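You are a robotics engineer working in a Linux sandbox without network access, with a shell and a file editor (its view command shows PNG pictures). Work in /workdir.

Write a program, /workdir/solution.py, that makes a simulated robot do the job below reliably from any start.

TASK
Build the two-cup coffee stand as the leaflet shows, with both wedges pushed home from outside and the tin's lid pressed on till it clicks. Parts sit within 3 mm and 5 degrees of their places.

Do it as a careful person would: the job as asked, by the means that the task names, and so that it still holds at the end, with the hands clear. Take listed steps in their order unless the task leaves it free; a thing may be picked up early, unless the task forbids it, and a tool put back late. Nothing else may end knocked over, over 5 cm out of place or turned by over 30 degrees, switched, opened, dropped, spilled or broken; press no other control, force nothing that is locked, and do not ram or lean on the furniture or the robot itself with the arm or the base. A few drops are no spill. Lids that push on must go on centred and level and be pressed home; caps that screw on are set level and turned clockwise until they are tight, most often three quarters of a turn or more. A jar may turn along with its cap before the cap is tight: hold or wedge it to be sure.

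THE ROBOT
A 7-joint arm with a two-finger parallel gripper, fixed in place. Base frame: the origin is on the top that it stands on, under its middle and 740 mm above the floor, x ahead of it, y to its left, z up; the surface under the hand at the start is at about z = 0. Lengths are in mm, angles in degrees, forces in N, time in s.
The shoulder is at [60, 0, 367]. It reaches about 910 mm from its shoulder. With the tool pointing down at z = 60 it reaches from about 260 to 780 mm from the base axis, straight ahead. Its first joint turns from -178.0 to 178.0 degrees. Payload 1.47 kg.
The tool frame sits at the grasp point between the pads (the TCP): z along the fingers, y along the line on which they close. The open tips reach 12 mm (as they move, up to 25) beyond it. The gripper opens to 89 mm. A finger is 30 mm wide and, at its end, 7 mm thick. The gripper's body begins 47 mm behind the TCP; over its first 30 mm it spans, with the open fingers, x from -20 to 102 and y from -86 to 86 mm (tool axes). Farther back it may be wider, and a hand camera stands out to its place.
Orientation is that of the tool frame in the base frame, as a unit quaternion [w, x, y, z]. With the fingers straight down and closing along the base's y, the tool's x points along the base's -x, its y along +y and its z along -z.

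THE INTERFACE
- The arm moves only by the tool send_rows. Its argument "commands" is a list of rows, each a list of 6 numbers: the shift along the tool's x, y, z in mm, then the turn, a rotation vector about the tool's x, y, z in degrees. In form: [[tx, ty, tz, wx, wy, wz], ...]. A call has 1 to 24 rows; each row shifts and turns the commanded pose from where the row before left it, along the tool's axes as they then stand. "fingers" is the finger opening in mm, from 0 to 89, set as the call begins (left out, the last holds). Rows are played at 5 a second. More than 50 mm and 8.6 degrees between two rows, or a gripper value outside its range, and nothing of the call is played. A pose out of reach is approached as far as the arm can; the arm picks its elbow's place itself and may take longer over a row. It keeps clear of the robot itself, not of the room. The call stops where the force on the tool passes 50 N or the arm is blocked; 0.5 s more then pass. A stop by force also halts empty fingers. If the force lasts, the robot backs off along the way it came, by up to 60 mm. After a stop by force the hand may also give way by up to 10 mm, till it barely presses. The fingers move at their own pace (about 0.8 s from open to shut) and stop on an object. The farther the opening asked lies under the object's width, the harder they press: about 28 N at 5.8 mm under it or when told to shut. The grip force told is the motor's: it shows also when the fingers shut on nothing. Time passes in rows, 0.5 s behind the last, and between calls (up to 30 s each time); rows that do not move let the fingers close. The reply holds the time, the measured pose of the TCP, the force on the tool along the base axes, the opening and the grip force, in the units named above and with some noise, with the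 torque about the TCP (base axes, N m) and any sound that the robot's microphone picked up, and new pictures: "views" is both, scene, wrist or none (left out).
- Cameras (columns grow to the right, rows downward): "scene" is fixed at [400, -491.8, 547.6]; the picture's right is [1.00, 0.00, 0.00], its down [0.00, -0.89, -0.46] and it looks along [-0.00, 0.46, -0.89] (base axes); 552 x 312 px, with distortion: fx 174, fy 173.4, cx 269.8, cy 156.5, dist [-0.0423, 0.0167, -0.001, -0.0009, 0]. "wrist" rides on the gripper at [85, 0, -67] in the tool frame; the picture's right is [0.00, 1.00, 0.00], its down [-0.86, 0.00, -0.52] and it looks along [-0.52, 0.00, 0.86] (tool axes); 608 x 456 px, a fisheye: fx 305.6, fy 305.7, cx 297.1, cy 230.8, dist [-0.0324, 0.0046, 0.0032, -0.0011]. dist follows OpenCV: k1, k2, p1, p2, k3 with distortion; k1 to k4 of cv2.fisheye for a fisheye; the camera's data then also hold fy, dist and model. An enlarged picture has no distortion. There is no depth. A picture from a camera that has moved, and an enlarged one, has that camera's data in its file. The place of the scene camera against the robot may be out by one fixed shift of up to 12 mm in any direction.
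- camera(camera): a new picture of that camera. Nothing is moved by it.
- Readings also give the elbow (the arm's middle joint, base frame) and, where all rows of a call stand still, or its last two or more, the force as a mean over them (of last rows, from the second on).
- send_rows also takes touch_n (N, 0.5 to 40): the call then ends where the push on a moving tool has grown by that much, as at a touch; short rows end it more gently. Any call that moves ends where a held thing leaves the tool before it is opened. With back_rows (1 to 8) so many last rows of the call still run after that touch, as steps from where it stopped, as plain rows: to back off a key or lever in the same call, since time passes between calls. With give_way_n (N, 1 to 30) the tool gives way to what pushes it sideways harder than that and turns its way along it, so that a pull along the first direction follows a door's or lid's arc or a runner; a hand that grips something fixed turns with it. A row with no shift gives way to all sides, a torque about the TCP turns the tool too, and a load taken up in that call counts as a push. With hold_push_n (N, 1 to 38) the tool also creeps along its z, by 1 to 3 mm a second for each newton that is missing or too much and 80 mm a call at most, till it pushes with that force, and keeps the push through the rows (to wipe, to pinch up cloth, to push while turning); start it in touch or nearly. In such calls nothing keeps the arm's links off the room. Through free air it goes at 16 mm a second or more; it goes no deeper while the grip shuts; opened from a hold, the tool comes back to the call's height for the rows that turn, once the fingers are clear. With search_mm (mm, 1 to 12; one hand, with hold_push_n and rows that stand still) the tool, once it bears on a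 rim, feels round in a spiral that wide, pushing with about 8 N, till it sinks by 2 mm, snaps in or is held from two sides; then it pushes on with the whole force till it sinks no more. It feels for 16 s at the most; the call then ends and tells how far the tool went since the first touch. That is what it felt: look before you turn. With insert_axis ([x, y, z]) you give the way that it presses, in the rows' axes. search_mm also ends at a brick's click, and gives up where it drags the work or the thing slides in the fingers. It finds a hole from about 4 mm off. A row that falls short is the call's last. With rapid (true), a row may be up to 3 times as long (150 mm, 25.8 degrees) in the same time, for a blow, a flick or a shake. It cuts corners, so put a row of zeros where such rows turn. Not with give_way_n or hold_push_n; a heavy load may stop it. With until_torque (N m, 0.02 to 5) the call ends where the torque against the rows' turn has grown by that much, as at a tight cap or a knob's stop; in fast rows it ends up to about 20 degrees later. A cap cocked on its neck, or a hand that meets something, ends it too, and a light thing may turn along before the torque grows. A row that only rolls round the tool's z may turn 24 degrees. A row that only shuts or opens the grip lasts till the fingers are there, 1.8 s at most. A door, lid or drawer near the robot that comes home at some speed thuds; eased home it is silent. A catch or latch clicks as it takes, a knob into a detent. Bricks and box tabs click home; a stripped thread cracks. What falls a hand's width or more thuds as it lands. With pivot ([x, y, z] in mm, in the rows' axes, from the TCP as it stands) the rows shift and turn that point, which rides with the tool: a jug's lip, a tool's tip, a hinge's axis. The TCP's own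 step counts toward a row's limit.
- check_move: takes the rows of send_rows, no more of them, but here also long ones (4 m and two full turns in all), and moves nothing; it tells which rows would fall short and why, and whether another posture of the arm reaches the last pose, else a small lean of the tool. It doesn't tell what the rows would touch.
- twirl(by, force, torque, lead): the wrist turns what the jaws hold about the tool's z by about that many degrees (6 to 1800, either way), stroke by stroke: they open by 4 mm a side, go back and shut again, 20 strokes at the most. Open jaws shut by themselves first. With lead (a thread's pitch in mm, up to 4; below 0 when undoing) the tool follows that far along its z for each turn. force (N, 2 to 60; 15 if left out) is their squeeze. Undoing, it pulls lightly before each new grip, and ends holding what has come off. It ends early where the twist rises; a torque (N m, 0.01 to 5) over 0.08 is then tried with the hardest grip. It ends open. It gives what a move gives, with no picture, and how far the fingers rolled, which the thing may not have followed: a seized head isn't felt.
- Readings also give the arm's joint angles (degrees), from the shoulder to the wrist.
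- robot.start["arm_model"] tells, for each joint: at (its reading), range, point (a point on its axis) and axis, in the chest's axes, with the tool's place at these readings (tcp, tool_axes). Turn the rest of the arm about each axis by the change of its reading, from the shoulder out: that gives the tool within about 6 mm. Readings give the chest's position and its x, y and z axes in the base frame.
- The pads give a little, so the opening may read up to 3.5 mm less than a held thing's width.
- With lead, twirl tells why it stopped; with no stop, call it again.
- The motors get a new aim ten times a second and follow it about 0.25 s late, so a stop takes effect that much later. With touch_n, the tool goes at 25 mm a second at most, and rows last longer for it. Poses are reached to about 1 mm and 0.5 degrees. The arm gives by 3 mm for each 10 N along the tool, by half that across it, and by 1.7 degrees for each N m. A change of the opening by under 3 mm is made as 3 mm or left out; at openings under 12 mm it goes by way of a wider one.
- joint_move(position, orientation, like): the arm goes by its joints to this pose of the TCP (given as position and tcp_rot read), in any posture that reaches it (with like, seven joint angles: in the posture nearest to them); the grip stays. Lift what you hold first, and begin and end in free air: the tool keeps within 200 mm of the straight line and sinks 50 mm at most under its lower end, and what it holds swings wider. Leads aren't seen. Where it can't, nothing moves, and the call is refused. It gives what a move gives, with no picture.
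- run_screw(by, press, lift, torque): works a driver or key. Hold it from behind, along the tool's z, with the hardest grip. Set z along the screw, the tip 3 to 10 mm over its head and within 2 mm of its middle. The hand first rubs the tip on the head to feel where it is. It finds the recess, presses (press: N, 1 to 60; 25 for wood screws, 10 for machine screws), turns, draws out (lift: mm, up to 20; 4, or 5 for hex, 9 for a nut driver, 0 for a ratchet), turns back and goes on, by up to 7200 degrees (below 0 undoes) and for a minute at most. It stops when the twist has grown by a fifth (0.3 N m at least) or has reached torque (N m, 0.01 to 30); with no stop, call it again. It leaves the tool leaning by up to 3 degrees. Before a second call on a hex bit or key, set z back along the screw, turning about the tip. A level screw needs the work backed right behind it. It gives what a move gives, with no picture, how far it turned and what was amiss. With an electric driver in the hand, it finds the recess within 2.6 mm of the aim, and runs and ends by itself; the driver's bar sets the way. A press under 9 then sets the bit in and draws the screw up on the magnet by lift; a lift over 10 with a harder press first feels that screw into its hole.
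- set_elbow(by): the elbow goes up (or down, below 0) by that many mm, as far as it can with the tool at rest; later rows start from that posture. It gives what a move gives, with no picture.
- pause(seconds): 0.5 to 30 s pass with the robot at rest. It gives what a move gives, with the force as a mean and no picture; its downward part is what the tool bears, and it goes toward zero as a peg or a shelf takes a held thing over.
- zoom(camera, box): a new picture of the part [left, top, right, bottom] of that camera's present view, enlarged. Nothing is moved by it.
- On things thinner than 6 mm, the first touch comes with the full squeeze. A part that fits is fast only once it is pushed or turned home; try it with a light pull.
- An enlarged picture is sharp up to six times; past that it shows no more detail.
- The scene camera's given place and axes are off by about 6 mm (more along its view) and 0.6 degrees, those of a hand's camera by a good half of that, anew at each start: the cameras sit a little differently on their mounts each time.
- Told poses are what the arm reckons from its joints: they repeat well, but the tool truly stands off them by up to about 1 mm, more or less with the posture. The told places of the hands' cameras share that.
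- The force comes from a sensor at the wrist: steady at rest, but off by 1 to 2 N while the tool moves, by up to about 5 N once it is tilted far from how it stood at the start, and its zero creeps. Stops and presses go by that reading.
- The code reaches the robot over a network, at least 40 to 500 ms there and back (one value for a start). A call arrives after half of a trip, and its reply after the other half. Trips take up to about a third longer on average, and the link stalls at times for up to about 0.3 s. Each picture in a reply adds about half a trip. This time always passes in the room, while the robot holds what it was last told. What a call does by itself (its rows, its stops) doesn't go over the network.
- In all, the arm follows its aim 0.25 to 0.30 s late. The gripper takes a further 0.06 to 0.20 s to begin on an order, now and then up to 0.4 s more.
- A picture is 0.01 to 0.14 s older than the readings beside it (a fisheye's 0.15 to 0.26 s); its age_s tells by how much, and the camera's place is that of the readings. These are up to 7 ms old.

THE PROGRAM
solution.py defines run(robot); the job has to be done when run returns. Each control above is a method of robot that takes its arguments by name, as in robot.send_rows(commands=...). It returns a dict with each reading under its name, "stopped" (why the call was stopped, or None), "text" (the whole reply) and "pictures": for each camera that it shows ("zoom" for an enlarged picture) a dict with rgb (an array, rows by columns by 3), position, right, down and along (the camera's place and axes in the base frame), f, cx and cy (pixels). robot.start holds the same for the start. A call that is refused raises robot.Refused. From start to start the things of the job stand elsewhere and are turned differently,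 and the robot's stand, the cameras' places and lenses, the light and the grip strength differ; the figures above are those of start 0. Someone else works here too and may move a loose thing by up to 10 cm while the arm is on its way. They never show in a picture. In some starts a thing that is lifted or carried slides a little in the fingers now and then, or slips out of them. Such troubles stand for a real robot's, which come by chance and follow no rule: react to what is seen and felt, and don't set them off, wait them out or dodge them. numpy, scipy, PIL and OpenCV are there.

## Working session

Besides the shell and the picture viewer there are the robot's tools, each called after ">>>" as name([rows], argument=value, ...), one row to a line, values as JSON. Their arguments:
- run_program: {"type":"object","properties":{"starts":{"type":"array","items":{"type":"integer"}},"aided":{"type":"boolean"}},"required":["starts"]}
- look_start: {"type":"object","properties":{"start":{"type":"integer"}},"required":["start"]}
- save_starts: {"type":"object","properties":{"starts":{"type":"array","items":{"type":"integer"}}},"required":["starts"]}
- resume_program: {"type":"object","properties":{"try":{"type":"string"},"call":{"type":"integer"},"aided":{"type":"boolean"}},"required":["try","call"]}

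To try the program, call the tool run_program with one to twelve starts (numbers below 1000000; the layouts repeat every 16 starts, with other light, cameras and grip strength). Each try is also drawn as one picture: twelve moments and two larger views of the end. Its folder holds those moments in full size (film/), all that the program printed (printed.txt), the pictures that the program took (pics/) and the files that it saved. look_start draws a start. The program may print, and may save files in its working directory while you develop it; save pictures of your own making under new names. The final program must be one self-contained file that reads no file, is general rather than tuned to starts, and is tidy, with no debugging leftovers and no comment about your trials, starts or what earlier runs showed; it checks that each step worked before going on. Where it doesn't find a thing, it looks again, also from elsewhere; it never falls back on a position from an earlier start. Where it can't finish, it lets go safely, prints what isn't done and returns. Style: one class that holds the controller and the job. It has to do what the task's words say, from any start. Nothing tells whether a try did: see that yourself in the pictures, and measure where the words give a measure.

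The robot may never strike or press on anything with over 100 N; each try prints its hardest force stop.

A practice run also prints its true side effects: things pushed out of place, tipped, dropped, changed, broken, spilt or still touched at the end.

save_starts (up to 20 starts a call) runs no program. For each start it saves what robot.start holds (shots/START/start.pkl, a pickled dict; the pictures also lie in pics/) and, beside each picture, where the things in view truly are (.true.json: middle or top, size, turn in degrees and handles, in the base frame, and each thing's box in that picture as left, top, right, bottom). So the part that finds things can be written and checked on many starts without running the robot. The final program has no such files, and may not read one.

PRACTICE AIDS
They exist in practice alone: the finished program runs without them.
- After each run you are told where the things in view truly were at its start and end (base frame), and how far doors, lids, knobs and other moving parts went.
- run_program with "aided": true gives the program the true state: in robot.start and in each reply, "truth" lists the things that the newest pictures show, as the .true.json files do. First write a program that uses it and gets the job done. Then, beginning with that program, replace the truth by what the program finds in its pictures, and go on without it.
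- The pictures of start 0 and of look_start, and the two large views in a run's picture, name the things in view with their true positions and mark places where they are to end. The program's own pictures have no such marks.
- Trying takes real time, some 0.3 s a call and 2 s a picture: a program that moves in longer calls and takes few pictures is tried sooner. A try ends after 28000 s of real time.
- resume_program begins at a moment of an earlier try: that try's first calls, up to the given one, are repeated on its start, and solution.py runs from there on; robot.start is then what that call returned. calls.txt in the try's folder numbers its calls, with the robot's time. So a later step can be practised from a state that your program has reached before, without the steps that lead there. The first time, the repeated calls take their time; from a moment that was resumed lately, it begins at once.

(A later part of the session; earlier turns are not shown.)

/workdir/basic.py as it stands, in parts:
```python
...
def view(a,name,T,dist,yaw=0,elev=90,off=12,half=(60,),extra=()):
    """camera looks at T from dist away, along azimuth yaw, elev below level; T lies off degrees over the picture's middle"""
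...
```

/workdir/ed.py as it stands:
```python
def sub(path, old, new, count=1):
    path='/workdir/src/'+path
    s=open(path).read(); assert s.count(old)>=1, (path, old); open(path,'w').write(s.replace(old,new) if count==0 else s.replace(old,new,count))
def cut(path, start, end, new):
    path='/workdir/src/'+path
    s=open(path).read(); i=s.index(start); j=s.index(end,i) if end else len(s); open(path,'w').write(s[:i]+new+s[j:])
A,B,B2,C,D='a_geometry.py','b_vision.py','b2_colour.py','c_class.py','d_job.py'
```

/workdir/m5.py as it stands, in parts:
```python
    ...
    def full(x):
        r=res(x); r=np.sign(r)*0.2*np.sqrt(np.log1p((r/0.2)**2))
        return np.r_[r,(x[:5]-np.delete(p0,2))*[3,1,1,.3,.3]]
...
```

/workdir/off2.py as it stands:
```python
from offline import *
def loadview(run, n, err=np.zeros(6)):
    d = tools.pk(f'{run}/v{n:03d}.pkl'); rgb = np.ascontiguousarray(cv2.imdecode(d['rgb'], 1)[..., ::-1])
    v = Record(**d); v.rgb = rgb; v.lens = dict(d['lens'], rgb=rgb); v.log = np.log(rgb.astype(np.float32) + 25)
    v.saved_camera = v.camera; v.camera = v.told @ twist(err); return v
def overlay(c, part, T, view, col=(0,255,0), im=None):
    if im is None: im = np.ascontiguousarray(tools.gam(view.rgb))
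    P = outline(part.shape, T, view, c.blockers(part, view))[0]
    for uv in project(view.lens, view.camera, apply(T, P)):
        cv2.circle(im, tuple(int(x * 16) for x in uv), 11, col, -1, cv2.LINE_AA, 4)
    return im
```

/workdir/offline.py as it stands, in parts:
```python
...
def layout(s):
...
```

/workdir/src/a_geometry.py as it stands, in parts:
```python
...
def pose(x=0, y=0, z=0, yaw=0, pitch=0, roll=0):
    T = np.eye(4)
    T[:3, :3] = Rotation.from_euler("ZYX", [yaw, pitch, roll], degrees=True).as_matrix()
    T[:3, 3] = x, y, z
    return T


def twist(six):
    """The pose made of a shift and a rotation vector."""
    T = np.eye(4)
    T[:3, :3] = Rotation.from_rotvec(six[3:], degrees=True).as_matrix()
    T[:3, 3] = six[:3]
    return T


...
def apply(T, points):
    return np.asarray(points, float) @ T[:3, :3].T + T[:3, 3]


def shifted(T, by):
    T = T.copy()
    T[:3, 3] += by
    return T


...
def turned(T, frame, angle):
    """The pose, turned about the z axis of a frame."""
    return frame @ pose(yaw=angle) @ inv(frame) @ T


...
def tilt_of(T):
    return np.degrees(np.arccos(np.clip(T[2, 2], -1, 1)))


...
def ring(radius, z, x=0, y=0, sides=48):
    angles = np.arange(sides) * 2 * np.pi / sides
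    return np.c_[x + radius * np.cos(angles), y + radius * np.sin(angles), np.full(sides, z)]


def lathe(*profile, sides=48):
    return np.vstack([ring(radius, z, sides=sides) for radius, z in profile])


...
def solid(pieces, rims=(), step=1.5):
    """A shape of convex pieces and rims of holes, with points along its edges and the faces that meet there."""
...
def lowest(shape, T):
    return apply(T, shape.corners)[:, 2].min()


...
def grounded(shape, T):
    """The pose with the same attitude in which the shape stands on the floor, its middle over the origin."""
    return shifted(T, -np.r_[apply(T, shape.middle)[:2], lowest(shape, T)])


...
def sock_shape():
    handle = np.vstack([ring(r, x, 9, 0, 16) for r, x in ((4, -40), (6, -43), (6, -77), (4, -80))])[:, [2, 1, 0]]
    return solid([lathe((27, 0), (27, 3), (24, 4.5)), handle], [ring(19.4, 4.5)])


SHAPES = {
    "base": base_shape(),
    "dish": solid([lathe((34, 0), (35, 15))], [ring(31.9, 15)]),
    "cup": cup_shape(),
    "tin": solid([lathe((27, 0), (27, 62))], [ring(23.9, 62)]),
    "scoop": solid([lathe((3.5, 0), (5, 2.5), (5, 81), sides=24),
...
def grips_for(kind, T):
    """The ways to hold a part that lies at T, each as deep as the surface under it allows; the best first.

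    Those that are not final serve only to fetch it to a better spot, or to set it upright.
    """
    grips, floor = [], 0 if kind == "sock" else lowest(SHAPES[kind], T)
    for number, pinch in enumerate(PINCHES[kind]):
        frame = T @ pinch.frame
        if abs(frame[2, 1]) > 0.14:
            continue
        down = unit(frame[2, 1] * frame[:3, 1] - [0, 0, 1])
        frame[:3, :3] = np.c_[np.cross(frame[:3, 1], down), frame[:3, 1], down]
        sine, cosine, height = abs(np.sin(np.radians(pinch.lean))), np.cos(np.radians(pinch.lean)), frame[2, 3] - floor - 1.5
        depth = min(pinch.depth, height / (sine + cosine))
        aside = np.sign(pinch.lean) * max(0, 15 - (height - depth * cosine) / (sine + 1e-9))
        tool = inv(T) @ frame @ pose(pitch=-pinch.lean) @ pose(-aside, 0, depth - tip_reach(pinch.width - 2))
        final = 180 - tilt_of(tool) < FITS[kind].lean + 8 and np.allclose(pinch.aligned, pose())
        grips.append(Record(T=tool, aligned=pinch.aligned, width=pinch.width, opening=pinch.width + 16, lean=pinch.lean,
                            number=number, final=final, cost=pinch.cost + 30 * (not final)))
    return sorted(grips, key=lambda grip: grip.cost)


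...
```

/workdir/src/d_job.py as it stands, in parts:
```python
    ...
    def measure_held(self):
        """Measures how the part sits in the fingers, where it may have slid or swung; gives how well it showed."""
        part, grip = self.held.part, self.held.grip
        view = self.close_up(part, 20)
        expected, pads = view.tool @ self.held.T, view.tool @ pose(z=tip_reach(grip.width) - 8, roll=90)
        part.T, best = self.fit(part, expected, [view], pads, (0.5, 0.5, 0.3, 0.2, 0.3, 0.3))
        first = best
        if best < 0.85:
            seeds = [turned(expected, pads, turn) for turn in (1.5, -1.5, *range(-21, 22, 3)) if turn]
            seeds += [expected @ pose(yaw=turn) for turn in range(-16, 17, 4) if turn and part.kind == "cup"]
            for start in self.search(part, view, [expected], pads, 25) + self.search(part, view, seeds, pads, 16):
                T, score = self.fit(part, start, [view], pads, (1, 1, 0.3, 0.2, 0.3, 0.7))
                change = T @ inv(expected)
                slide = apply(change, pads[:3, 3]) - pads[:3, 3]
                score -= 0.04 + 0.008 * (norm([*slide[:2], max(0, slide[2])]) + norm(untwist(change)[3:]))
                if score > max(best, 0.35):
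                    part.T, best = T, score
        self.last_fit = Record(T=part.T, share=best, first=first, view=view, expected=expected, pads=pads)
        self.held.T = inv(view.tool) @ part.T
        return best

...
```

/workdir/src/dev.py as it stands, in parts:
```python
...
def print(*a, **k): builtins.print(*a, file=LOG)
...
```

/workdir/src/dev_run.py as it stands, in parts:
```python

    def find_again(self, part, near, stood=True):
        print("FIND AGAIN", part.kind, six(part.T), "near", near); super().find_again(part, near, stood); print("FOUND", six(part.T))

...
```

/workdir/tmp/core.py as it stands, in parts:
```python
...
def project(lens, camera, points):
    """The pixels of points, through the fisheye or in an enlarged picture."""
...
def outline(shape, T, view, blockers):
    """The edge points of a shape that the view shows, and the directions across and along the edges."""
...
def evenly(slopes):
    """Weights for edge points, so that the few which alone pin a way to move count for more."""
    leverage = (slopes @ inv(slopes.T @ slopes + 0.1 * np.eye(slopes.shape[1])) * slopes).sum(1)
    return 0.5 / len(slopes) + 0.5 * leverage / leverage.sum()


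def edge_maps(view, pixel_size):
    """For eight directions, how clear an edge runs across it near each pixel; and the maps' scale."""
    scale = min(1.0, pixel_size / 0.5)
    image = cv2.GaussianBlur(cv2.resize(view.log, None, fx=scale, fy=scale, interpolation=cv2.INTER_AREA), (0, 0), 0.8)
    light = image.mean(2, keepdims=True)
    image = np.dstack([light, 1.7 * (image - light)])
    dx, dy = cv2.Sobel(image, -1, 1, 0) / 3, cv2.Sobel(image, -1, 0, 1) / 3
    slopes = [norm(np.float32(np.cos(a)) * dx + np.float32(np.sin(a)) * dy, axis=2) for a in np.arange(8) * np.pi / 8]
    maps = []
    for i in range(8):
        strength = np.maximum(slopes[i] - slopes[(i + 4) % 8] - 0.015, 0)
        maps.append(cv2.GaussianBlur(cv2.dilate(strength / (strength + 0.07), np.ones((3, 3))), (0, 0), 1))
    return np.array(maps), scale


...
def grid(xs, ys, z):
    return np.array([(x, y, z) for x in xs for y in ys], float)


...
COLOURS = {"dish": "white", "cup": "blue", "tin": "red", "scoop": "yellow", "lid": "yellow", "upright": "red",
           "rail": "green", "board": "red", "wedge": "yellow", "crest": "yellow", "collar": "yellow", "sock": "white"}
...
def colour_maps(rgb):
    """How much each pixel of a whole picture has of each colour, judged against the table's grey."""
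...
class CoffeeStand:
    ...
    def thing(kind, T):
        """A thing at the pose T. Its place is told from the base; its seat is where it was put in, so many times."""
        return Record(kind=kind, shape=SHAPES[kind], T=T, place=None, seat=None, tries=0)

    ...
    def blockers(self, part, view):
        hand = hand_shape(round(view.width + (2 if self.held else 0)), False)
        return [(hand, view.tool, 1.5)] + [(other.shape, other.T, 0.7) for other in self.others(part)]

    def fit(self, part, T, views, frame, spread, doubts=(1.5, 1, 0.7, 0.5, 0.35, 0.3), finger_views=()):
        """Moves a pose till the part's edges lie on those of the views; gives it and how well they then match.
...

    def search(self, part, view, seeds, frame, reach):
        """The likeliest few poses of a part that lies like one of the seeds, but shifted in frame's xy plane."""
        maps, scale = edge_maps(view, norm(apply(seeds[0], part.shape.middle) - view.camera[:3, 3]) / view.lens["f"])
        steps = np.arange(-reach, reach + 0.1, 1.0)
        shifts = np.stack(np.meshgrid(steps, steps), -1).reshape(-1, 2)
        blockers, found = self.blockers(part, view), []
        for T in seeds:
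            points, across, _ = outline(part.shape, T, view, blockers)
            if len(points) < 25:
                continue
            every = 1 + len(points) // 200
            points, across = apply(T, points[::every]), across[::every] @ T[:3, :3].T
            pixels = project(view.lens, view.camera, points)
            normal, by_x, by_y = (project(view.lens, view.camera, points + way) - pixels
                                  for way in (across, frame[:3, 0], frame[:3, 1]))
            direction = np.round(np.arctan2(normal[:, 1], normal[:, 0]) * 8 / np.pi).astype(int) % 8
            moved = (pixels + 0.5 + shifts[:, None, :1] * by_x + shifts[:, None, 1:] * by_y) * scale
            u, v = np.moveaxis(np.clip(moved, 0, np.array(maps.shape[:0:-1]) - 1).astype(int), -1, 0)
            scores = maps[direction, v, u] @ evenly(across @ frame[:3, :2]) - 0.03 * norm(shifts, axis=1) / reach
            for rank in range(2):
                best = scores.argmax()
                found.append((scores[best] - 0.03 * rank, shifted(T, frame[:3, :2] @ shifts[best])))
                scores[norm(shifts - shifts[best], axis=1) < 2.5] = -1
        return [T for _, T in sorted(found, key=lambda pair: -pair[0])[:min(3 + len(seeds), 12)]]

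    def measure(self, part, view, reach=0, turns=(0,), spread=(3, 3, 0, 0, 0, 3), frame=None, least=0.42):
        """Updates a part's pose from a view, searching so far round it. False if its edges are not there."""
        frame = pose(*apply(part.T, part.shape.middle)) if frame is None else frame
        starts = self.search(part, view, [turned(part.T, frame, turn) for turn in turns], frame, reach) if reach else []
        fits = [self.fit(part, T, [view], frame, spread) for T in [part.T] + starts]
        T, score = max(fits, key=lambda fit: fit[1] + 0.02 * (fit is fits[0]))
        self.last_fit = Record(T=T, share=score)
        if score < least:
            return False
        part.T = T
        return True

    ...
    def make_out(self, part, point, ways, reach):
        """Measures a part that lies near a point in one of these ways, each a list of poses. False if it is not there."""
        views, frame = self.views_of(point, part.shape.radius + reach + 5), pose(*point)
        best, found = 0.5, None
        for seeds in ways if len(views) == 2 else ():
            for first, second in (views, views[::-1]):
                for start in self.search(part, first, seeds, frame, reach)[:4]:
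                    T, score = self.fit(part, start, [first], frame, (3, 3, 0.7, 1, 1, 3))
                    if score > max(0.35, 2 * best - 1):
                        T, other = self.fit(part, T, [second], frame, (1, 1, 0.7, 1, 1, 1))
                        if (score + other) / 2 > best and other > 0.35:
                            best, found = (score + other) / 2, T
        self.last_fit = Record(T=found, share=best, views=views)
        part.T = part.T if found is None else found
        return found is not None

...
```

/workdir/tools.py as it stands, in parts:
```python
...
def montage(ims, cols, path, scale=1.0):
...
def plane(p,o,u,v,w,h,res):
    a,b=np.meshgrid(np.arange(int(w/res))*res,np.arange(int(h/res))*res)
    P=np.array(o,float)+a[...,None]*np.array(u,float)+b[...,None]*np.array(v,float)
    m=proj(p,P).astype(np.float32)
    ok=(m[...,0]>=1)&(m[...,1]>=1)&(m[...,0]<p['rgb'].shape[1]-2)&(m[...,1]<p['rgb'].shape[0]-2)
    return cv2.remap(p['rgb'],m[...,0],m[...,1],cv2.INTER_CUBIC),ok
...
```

View /workdir/tmp/a.png

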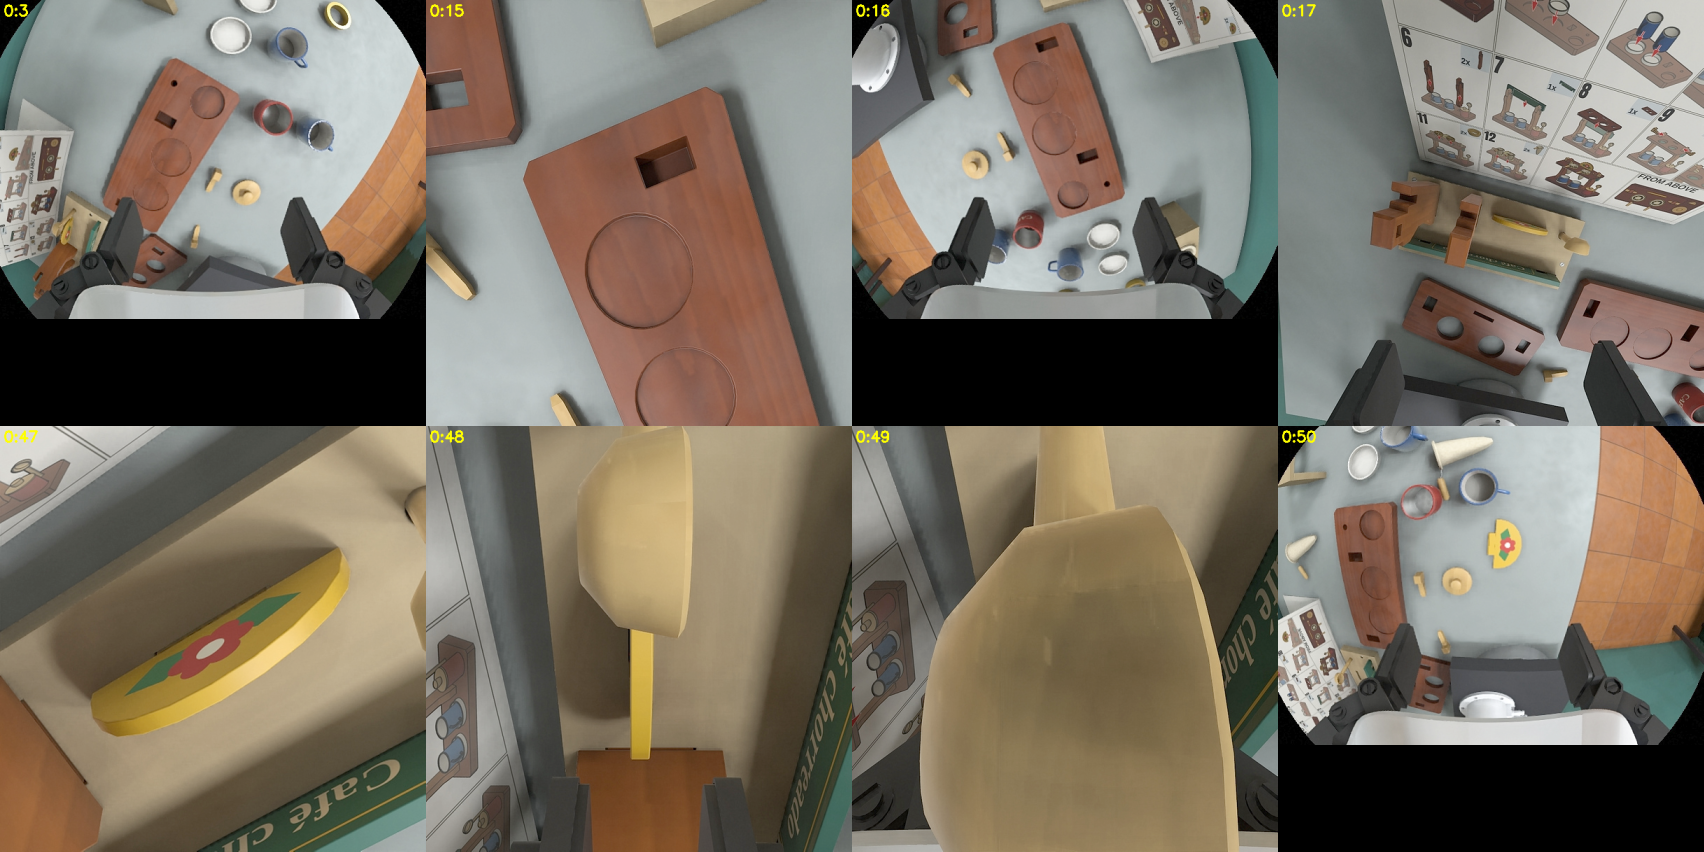

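```bash
cd /workdir; cat > tmp/e3.py <<'E'
from ed import *
sub(A,'''    return solid([lathe((27, 0), (27, 3), (24, 4.5)), handle], [ring(19.4, 4.5)])''',
'''    bag = lathe((22, 0), (19.5, -30), (16, -55), (10.5, -77), (4, -91), sides=24)
    return solid([lathe((27, 0), (27, 3), (24, 4.5)), handle, bag], [ring(19.4, 4.5)])''')
sub(A,'''grips, floor = [], 0 if kind == "sock" else lowest(SHAPES[kind], T)''','''grips, floor = [], lowest(SHAPES[kind], T)''')
sub(B,'''def edge_maps(view, pixel_size):
    """For eight directions, how clear an edge runs across it near each pixel; and the maps' scale."""
''','''def edge_maps(view, pixel_size, colour=None):
    """For eight directions, how clear an edge runs across it near each pixel; and the maps' scale.

    With a colour, the edges that border on it count most.
    """
''')
sub(B,'''    maps = []
    for i in range(8):
        strength = np.maximum(slopes[i] - slopes[(i + 4) % 8] - 0.015, 0)
        maps.append(cv2.GaussianBlur(cv2.dilate(strength / (strength + 0.07), np.ones((3, 3))), (0, 0), 1))
    return np.array(maps), scale
''','''    maps, weight = [], 1
    if colour:
        tint = cv2.resize(colour_maps(view.rgb)[colour], image.shape[1::-1], interpolation=cv2.INTER_AREA)
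        weight = 0.3 + 0.7 * cv2.dilate(tint, np.ones((5, 5)))
    for i in range(8):
        strength = np.maximum(slopes[i] - slopes[(i + 4) % 8] - 0.015, 0)
        maps.append(cv2.GaussianBlur(cv2.dilate(weight * strength / (strength + 0.07), np.ones((3, 3))), (0, 0), 1))
    return np.array(maps), scale


def edge_scores(shape, T, view, blockers, maps, scale, frame, shifts):
    """How clearly the edge maps of a view show a shape, for each of its shifts in frame's xy plane."""
    points, across, _ = outline(shape, T, view, blockers)
    if len(points) < 25:
        return np.zeros(len(shifts))
    every = 1 + len(points) // 150
    points, across = apply(T, points[::every]), across[::every] @ T[:3, :3].T
    pixels = project(view.lens, view.camera, points)
    normal, by_x, by_y = (project(view.lens, view.camera, points + way) - pixels for way in (across, *frame[:3, :2].T))
    direction = np.round(np.arctan2(normal[:, 1], normal[:, 0]) * 8 / np.pi).astype(int) % 8
    moved = (pixels + 0.5 + shifts[:, None, :1] * by_x + shifts[:, None, 1:] * by_y) * scale
    u, v = np.moveaxis(np.clip(moved, 0, np.array(maps.shape[:0:-1]) - 1).astype(int), -1, 0)
    return maps[direction, v, u] @ evenly(across @ frame[:3, :2])
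''')
cut(C,'    def search(self, part, view, seeds, frame, reach):','    def measure(self','''    def search(self, part, views, seeds, frame, reach, step=1, colour=None):
        """The poses of a part that lies like one of the seeds, but shifted in frame's xy plane; the likeliest first."""
        steps, middle, found = np.arange(-reach, reach + 0.1, step), apply(seeds[0], part.shape.middle), []
        shifts = grid(steps, steps, 0)[:, :2]
        sights = [(view, self.blockers(part, view) if step < 2 else [],
                   *edge_maps(view, norm(middle - view.camera[:3, 3]) / view.lens["f"] / step, colour)) for view in views]
        for T in seeds:
            scores = np.mean([edge_scores(part.shape, T, *sight, frame, shifts) for sight in sights], axis=0)
            scores -= 0.03 * norm(shifts, axis=1) / reach
            for rank in range(2):
                best = scores.argmax()
                found.append((scores[best] - 0.03 * rank, shifted(T, frame[:3, :2] @ shifts[best])))
                scores[norm(shifts - shifts[best], axis=1) < 2.5 * step] = -1
        return [T for _, T in sorted(found, key=lambda pair: -pair[0])]

''')
sub(C,'''        starts = self.search(part, view, [turned(part.T, frame, turn) for turn in turns], frame, reach) if reach else []
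''','''        seeds = [turned(part.T, frame, turn) for turn in turns]
        starts = self.search(part, [view], seeds, frame, reach)[:3 + len(seeds)] if reach else []
''')
sub(C,"self.search(part, first, seeds, frame, reach)[:4]","self.search(part, [first], seeds, frame, reach)[:4]")
sub(D,"self.search(part, view, [expected], pads, 25) + self.search(part, view, seeds, pads, 16):","self.search(part, [view], [expected], pads, 25) + self.search(part, [view], seeds, pads, 16)[:12]:")
sub(C,'''    def find_again(self''','''    def any_attitude(self, part, views, point, reach):
        """The likeliest poses of a part that lies or leans anyhow near a point, by a search from coarse to fine."""
        shape, chance = part.shape, np.random.default_rng(0)
        seeds = [grounded(shape, twist(np.r_[0, 0, 0, turn])) for turn in Rotation.random(4000, chance).as_rotvec(degrees=True)]
        seeds = sorted(seeds, key=lambda T: apply(T, shape.centre)[2] * chance.uniform(0.5, 1))[:1500]
        seeds = [shifted(T, point + [0, 0, chance.uniform(0, 20)]) for T in seeds]
        for step, keep in ((5, 60), (4, 40), (3, 20), (2, 12), (1.5, 8)):
            best = []
            for T in self.search(part, views, seeds, pose(), reach, step, COLOURS[part.kind]):
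                if len(best) < keep and all(norm(apply(T, shape.corners) - apply(B, shape.corners), axis=1).max() > 2 * step for B in best):
                    best.append(T)
            spread, reach = step * np.r_[0, 0, 1.2, np.full(3, 80 / shape.radius)], 2 * step
            seeds = best + [T @ pose(*shape.middle) @ twist(spread * chance.normal(size=6)) @ pose(*-shape.middle)
                            for T in best for _ in range(14)]
        return best

    def find_again(self''')
sub(C,"seeds = best + [T @ pose(*shape.middle) @ twist(spread * chance.normal(size=6)) @ pose(*-shape.middle)\n                            for T in best for _ in range(14)]",
 "middles = [pose(*apply(T, shape.middle)) for T in best]\n            seeds = best + [middle @ twist(spread * chance.normal(size=6)) @ inv(middle) @ T\n                            for T, middle in zip(best, middles) for _ in range(14)]")
E
python tmp/e3.py
cat > tmp/any.py <<'E'
from off2 import *
import re
def cases(run,starts):
    for s in starts:
        L=open(f'runs/{run:03d}_start{s}/log.txt').read().split('DROP ')[1:]
        for b in L:
            m=re.search(r"\{.*\}",b)
            if m: yield f'runs/{run:03d}_start{s}', b.split()[0], eval(m[0]), [int(x) for x in re.findall(r' view (\d+)',b)]
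def setup(d,kind,ns):
    c=layout(0); V=[loadview(d,n) for n in ns]
    for v in V: v.camera=v.saved_camera
    c.things=[c.thing(k,T) for k,T,p in V[0].things]
    i=max((i for i,t in enumerate(c.things) if t.kind==kind),key=lambda i:c.things[i].T[2,3])
    return c,c.things[i],V
if __name__=='__main__':
    ims=[]; rng=np.random.default_rng(1)
    for d,kind,t,ns in cases(int(sys.argv[1]),eval(sys.argv[2])):
        if len(sys.argv)>3 and kind not in sys.argv[3]: continue
        c,part,V=setup(d,kind,ns); V=V[1:3]
        t0=time.time(); point=np.r_[t['centre'][:2]+rng.uniform(-20,20,2),0]
        best=c.any_attitude(part,V,point,40)
        fits=[c.fit(part,T,V,pose(*apply(T,part.shape.middle)),(3,3,3,3,3,3)) for T in best]
        T,s=max(fits,key=lambda f:f[1]); part.T=T
        print(d,kind,f'{s:.2f}',[round(f[1],2) for f in fits],'err',(apply(T,part.shape.middle)-t['centre']).round(1),'tilt',round(tilt_of(T)),t['tilt'],'low',round(lowest(part.shape,T),1),f'{time.time()-t0:.0f}s',flush=True)
        ims.append(overlay(c,part,T,V[0])); pickle.dump(T,open(f'{d}/T{ns[0]}.pkl','wb'))
    tools.montage(ims,4,'tmp/a.png',0.7)
E
python tmp/any.py 38 0,1,2
```

```text
runs/038_start0 sock 0.66 [np.float64(0.45), np.float64(0.43), np.float64(0.47), np.float64(0.66), np.float64(0.52), np.float64(0.63), np.float64(0.41), np.float64(0.48)] err [ 0.4  0.2 -1.7] tilt 80 80 low -3.3 15sTraceback (most recent call last):
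  File "/workdir/tmp/any.py", line 17, in <module>
    for d,kind,t,ns in cases(int(sys.argv[1]),eval(sys.argv[2])):
                       ~~~~~^^^^^^^^^^^^^^^^^^^^^^^^^^^^^^^^^^^^
  File "/workdir/tmp/any.py", line 8, in cases
    if m: yield f'runs/{run:03d}_start{s}', b.split()[0], eval(m[0]), [int(x) for x in re.findall(r' view (\d+)',b)]
                                                          ~~~~^^^^^^
  File "<string>", line 1
    {'fingers': 23.2} p[58.9, -540.4, 315.6] F[0.1, 0.0, -0.2] w23.2/0.1 q[-93, 14, -2, 101, 14, 66, -101]  {'heard': 'thud'}
                      ^
SyntaxError: invalid syntax
```

View /workdir/tmp/a.png

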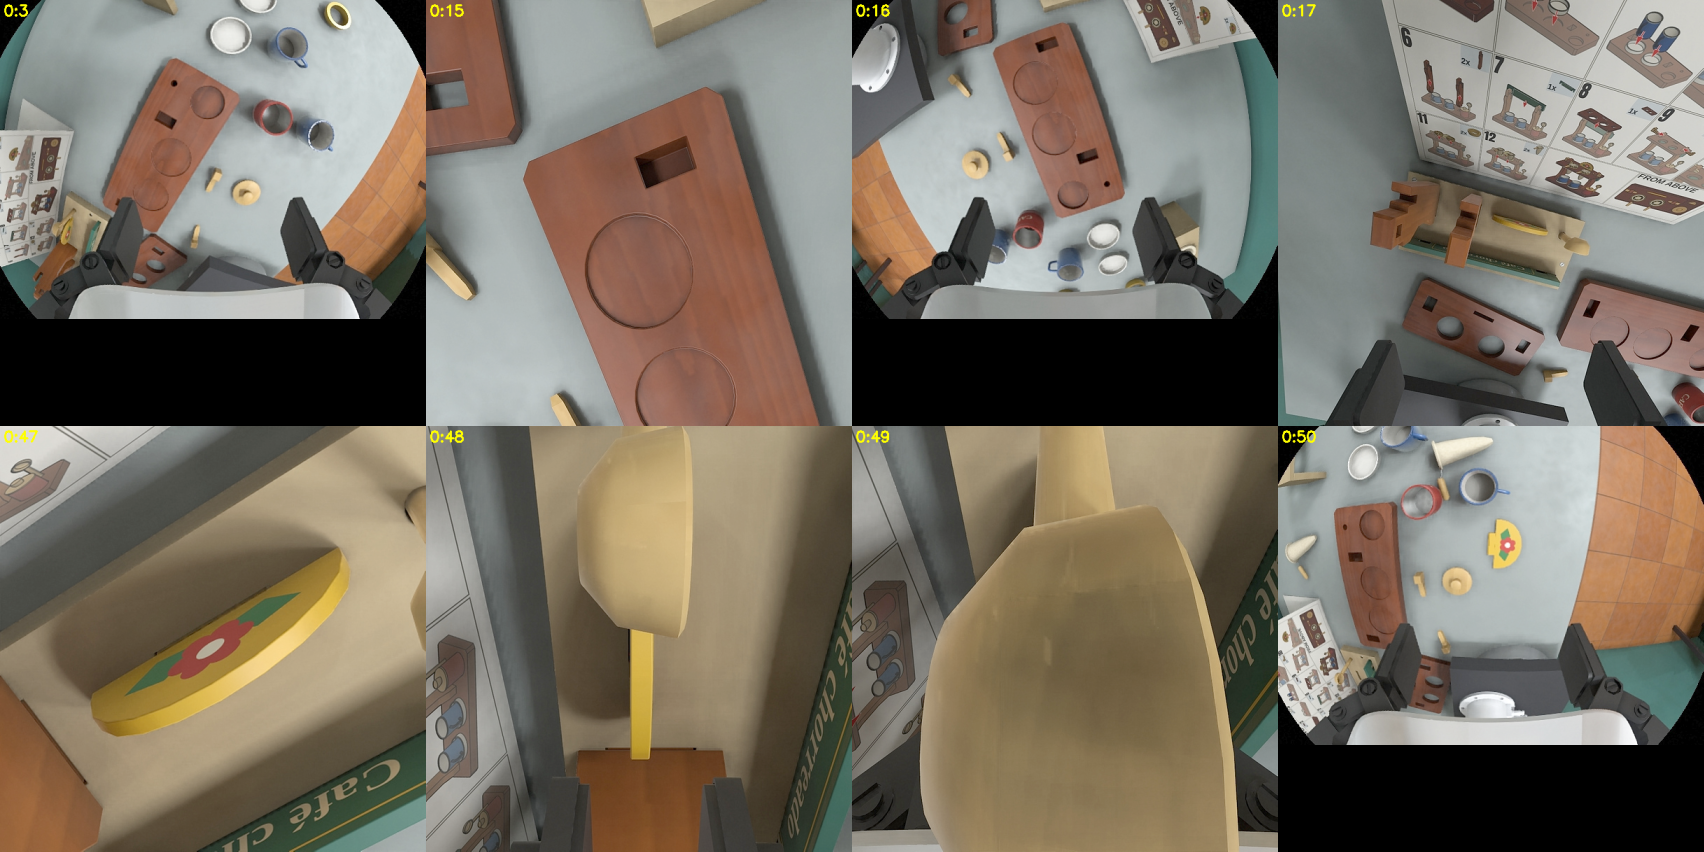

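```bash
cd /workdir; sed -i "s/m=re.search(r\"\\\\{.\*\\\\}\",b)/m=re.search(r\"\\\\{'name.*\\\\}\",b)/; s/\[round(f\[1\],2) for f in fits\]/np.array([f[1] for f in fits])/" tmp/any.py; grep -n "re.search" tmp/any.py; python tmp/any.py 38 0,1,2
```

```text
7:            m=re.search(r"\{'name.*\}",b)
runs/038_start0 sock 0.66 [0.45 0.43 0.47 0.66 0.52 0.63 0.41 0.48] err [ 0.4  0.2 -1.7] tilt 80 80 low -3.3 15s
runs/038_start0 sock 0.63 [0.48 0.63 0.54 0.62 0.51 0.57 0.58 0.54] err [0.1 0.6 0.5] tilt 82 80 low -3.2 15s
runs/038_start0 crest 0.82 [0.68 0.47 0.62 0.4  0.56 0.82 0.73 0.63] err [ -3.5   5.9 -12.4] tilt 69 90 low -24.3 7s
runs/038_start0 scoop 0.83 [0.73 0.83 0.64 0.63 0.5  0.83 0.63 0.71] err [-0.3  0.4 -0.8] tilt 85 86 low -0.7 9s
runs/038_start1 sock 0.64 [0.59 0.59 0.6  0.55 0.64 0.64 0.57 0.43] err [ 0.7  0.2 -0.2] tilt 51 51 low 0.7 13s
runs/038_start1 sock 0.48 [0.38 0.46 0.43 0.47 0.34 0.48 0.47 0.48] err [  1.6 -35.6 -14.9] tilt 80 80 low -0.5 14s
runs/038_start1 crest 0.85 [0.85 0.85 0.8  0.77 0.5  0.72 0.82 0.83] err [ 0.1 -4.1 19. ] tilt 22 172 low 14.3 8s
runs/038_start1 scoop 0.61 [0.57 0.61 0.58 0.37 0.57 0.6  0.59 0.47] err [-3.5  3.  -3.3] tilt 40 39 low 1.5 10s
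runs/038_start2 sock 0.58 [0.55 0.57 0.52 0.56 0.49 0.58 0.49 0.56] err [-1.8 -0.3  1.8] tilt 81 80 low -5.8 14s
runs/038_start2 sock 0.66 [0.65 0.65 0.66 0.66 0.56 0.66 0.56 0.63] err [-0.5 -0.1 -1.5] tilt 81 80 low -3.9 14s
runs/038_start2 crest 0.62 [0.55 0.57 0.61 0.46 0.62 0.58 0.49 0.5 ] err [-3.6 -1.6 -8.1] tilt 77 90 low -15.5 7s
runs/038_start2 scoop 0.90 [0.86 0.9  0.8  0.85 0.79 0.71 0.9  0.74] err [-1.3  0.4  0.1] tilt 67 68 low -0.7 10s
```

View /workdir/tmp/a.png

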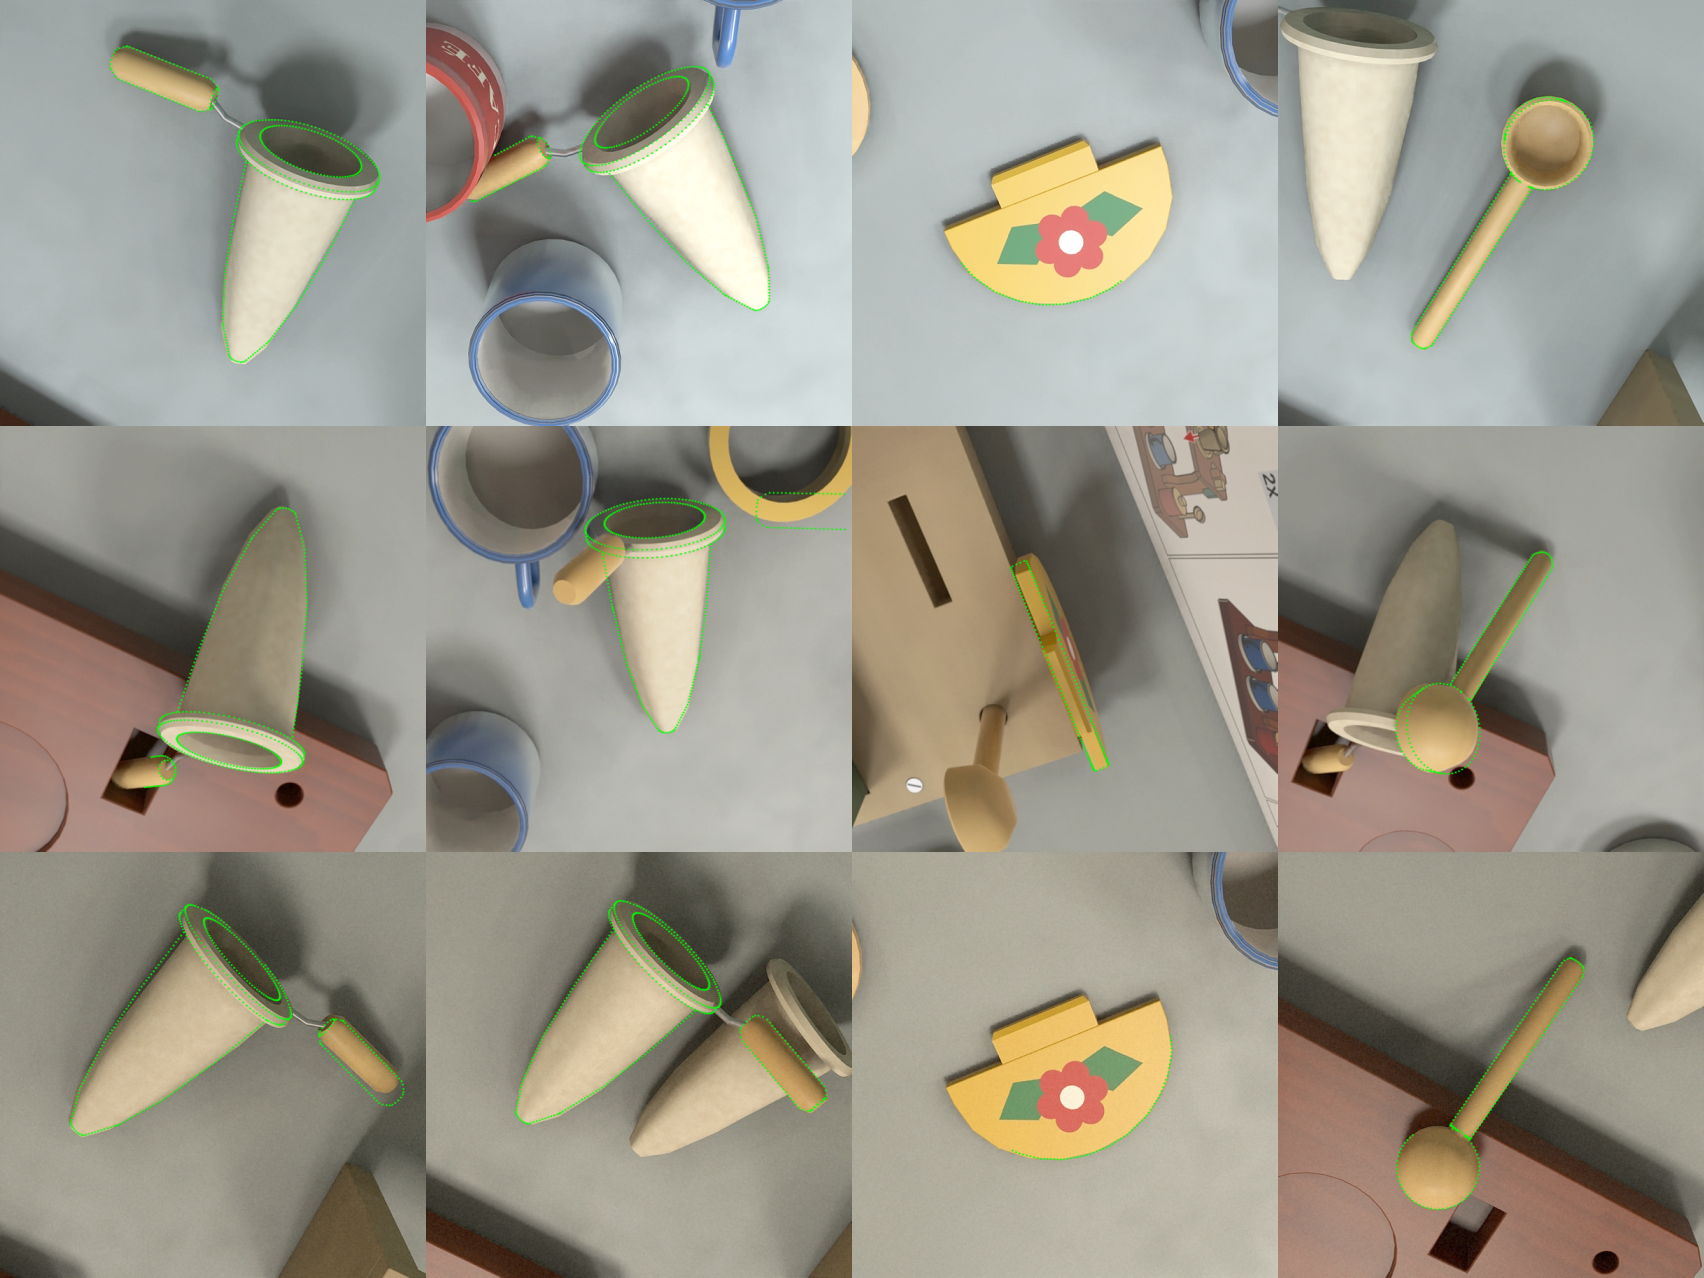

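```bash
cd /workdir; cat > tmp/sk.py <<'E'
from off2 import *
sys.path.insert(0,'tmp'); import any as A
def shape(p):
    r0,r1,r2,r3,r4,z1,z2,z3,z4,a,b,h,hz,x0,x1=p
    handle = np.vstack([ring(r, x, hz, 0, 16) for r, x in ((4, x0), (6, x0-3), (6, x1+3), (4, x1))])[:, [2, 1, 0]]
    bag = lathe((r0, 0), (r1, z1), (r2, z2), (r3, z3), (r4, z4), sides=24)
    return solid([lathe((27, 0), (27, a), (b, h)), handle, bag], [ring(19.4, h)])
data=[]
for d,kind,t,ns in list(A.cases(38,[0,2])):
    if kind=='sock':
        c,part,V=A.setup(d,kind,ns); data.append([c,part,V,tools.pk(f'{d}/T{ns[0]}.pkl')])
data=data[:2]+data[3:]
def ev(p,upd=False):
    sh=shape(p); S=[]
    for D in data:
        c,part,V,T=D; part.shape=sh; fr=pose(*apply(T,sh.middle))
        if upd:
            for _ in range(2): T=c.fit(part,T,V,fr,(3,)*6,(2,1.5,1,1,.7,.5,.35,.3))[0]
            D[3]=T
        S+=[c.fit(part,T,[v],fr,(.5,.5,0,0,0,0),(.5,.35,.3))[1] for v in V]
    return np.mean(S)
p=np.array([22,19.5,16,10.5,4,-30,-55,-77,-91,3,24,4.5,9,-40,-80.]); best=ev(p,True); print(best)
for it in range(3):
    for i in range(len(p)):
        for s in (1,-1):
            while True:
                q=p.copy(); q[i]+=s*(2 if i in(5,6,7) else .4); e=ev(q)
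                if e>best+0.002: p,best=q,e
                else: break
    best=ev(p,True); print(best,p,[round(lowest(D[1].shape,D[3]),1) for D in data],flush=True)
tools.montage([overlay(c,part,T,v) for c,part,V,T in data[:1] for v in V],2,'tmp/a.png',1.1)
E
timeout 550 python tmp/sk.py
```

```text
0.6119457581843555
0.7328086397734087 [ 21.6  18.7  16.   11.3   4.4 -30.  -55.  -77.  -91.    3.4  24.8   4.5   9.  -40.  -80.4] [np.float64(-2.9), np.float64(-3.2), np.float64(-2.4)]
0.7387351719365741 [ 21.6  18.7  16.   11.3   4.4 -30.  -55.  -77.  -91.    3.4  24.8   4.5   9.  -40.  -80. ] [np.float64(-2.9), np.float64(-3.2), np.float64(-2.3)]
0.7382672362588661 [ 21.6  18.7  16.   11.3   4.4 -30.  -55.  -77.  -91.    3.4  24.8   4.5   9.  -40.  -80. ] [np.float64(-2.9), np.float64(-3.2), np.float64(-2.3)]
```

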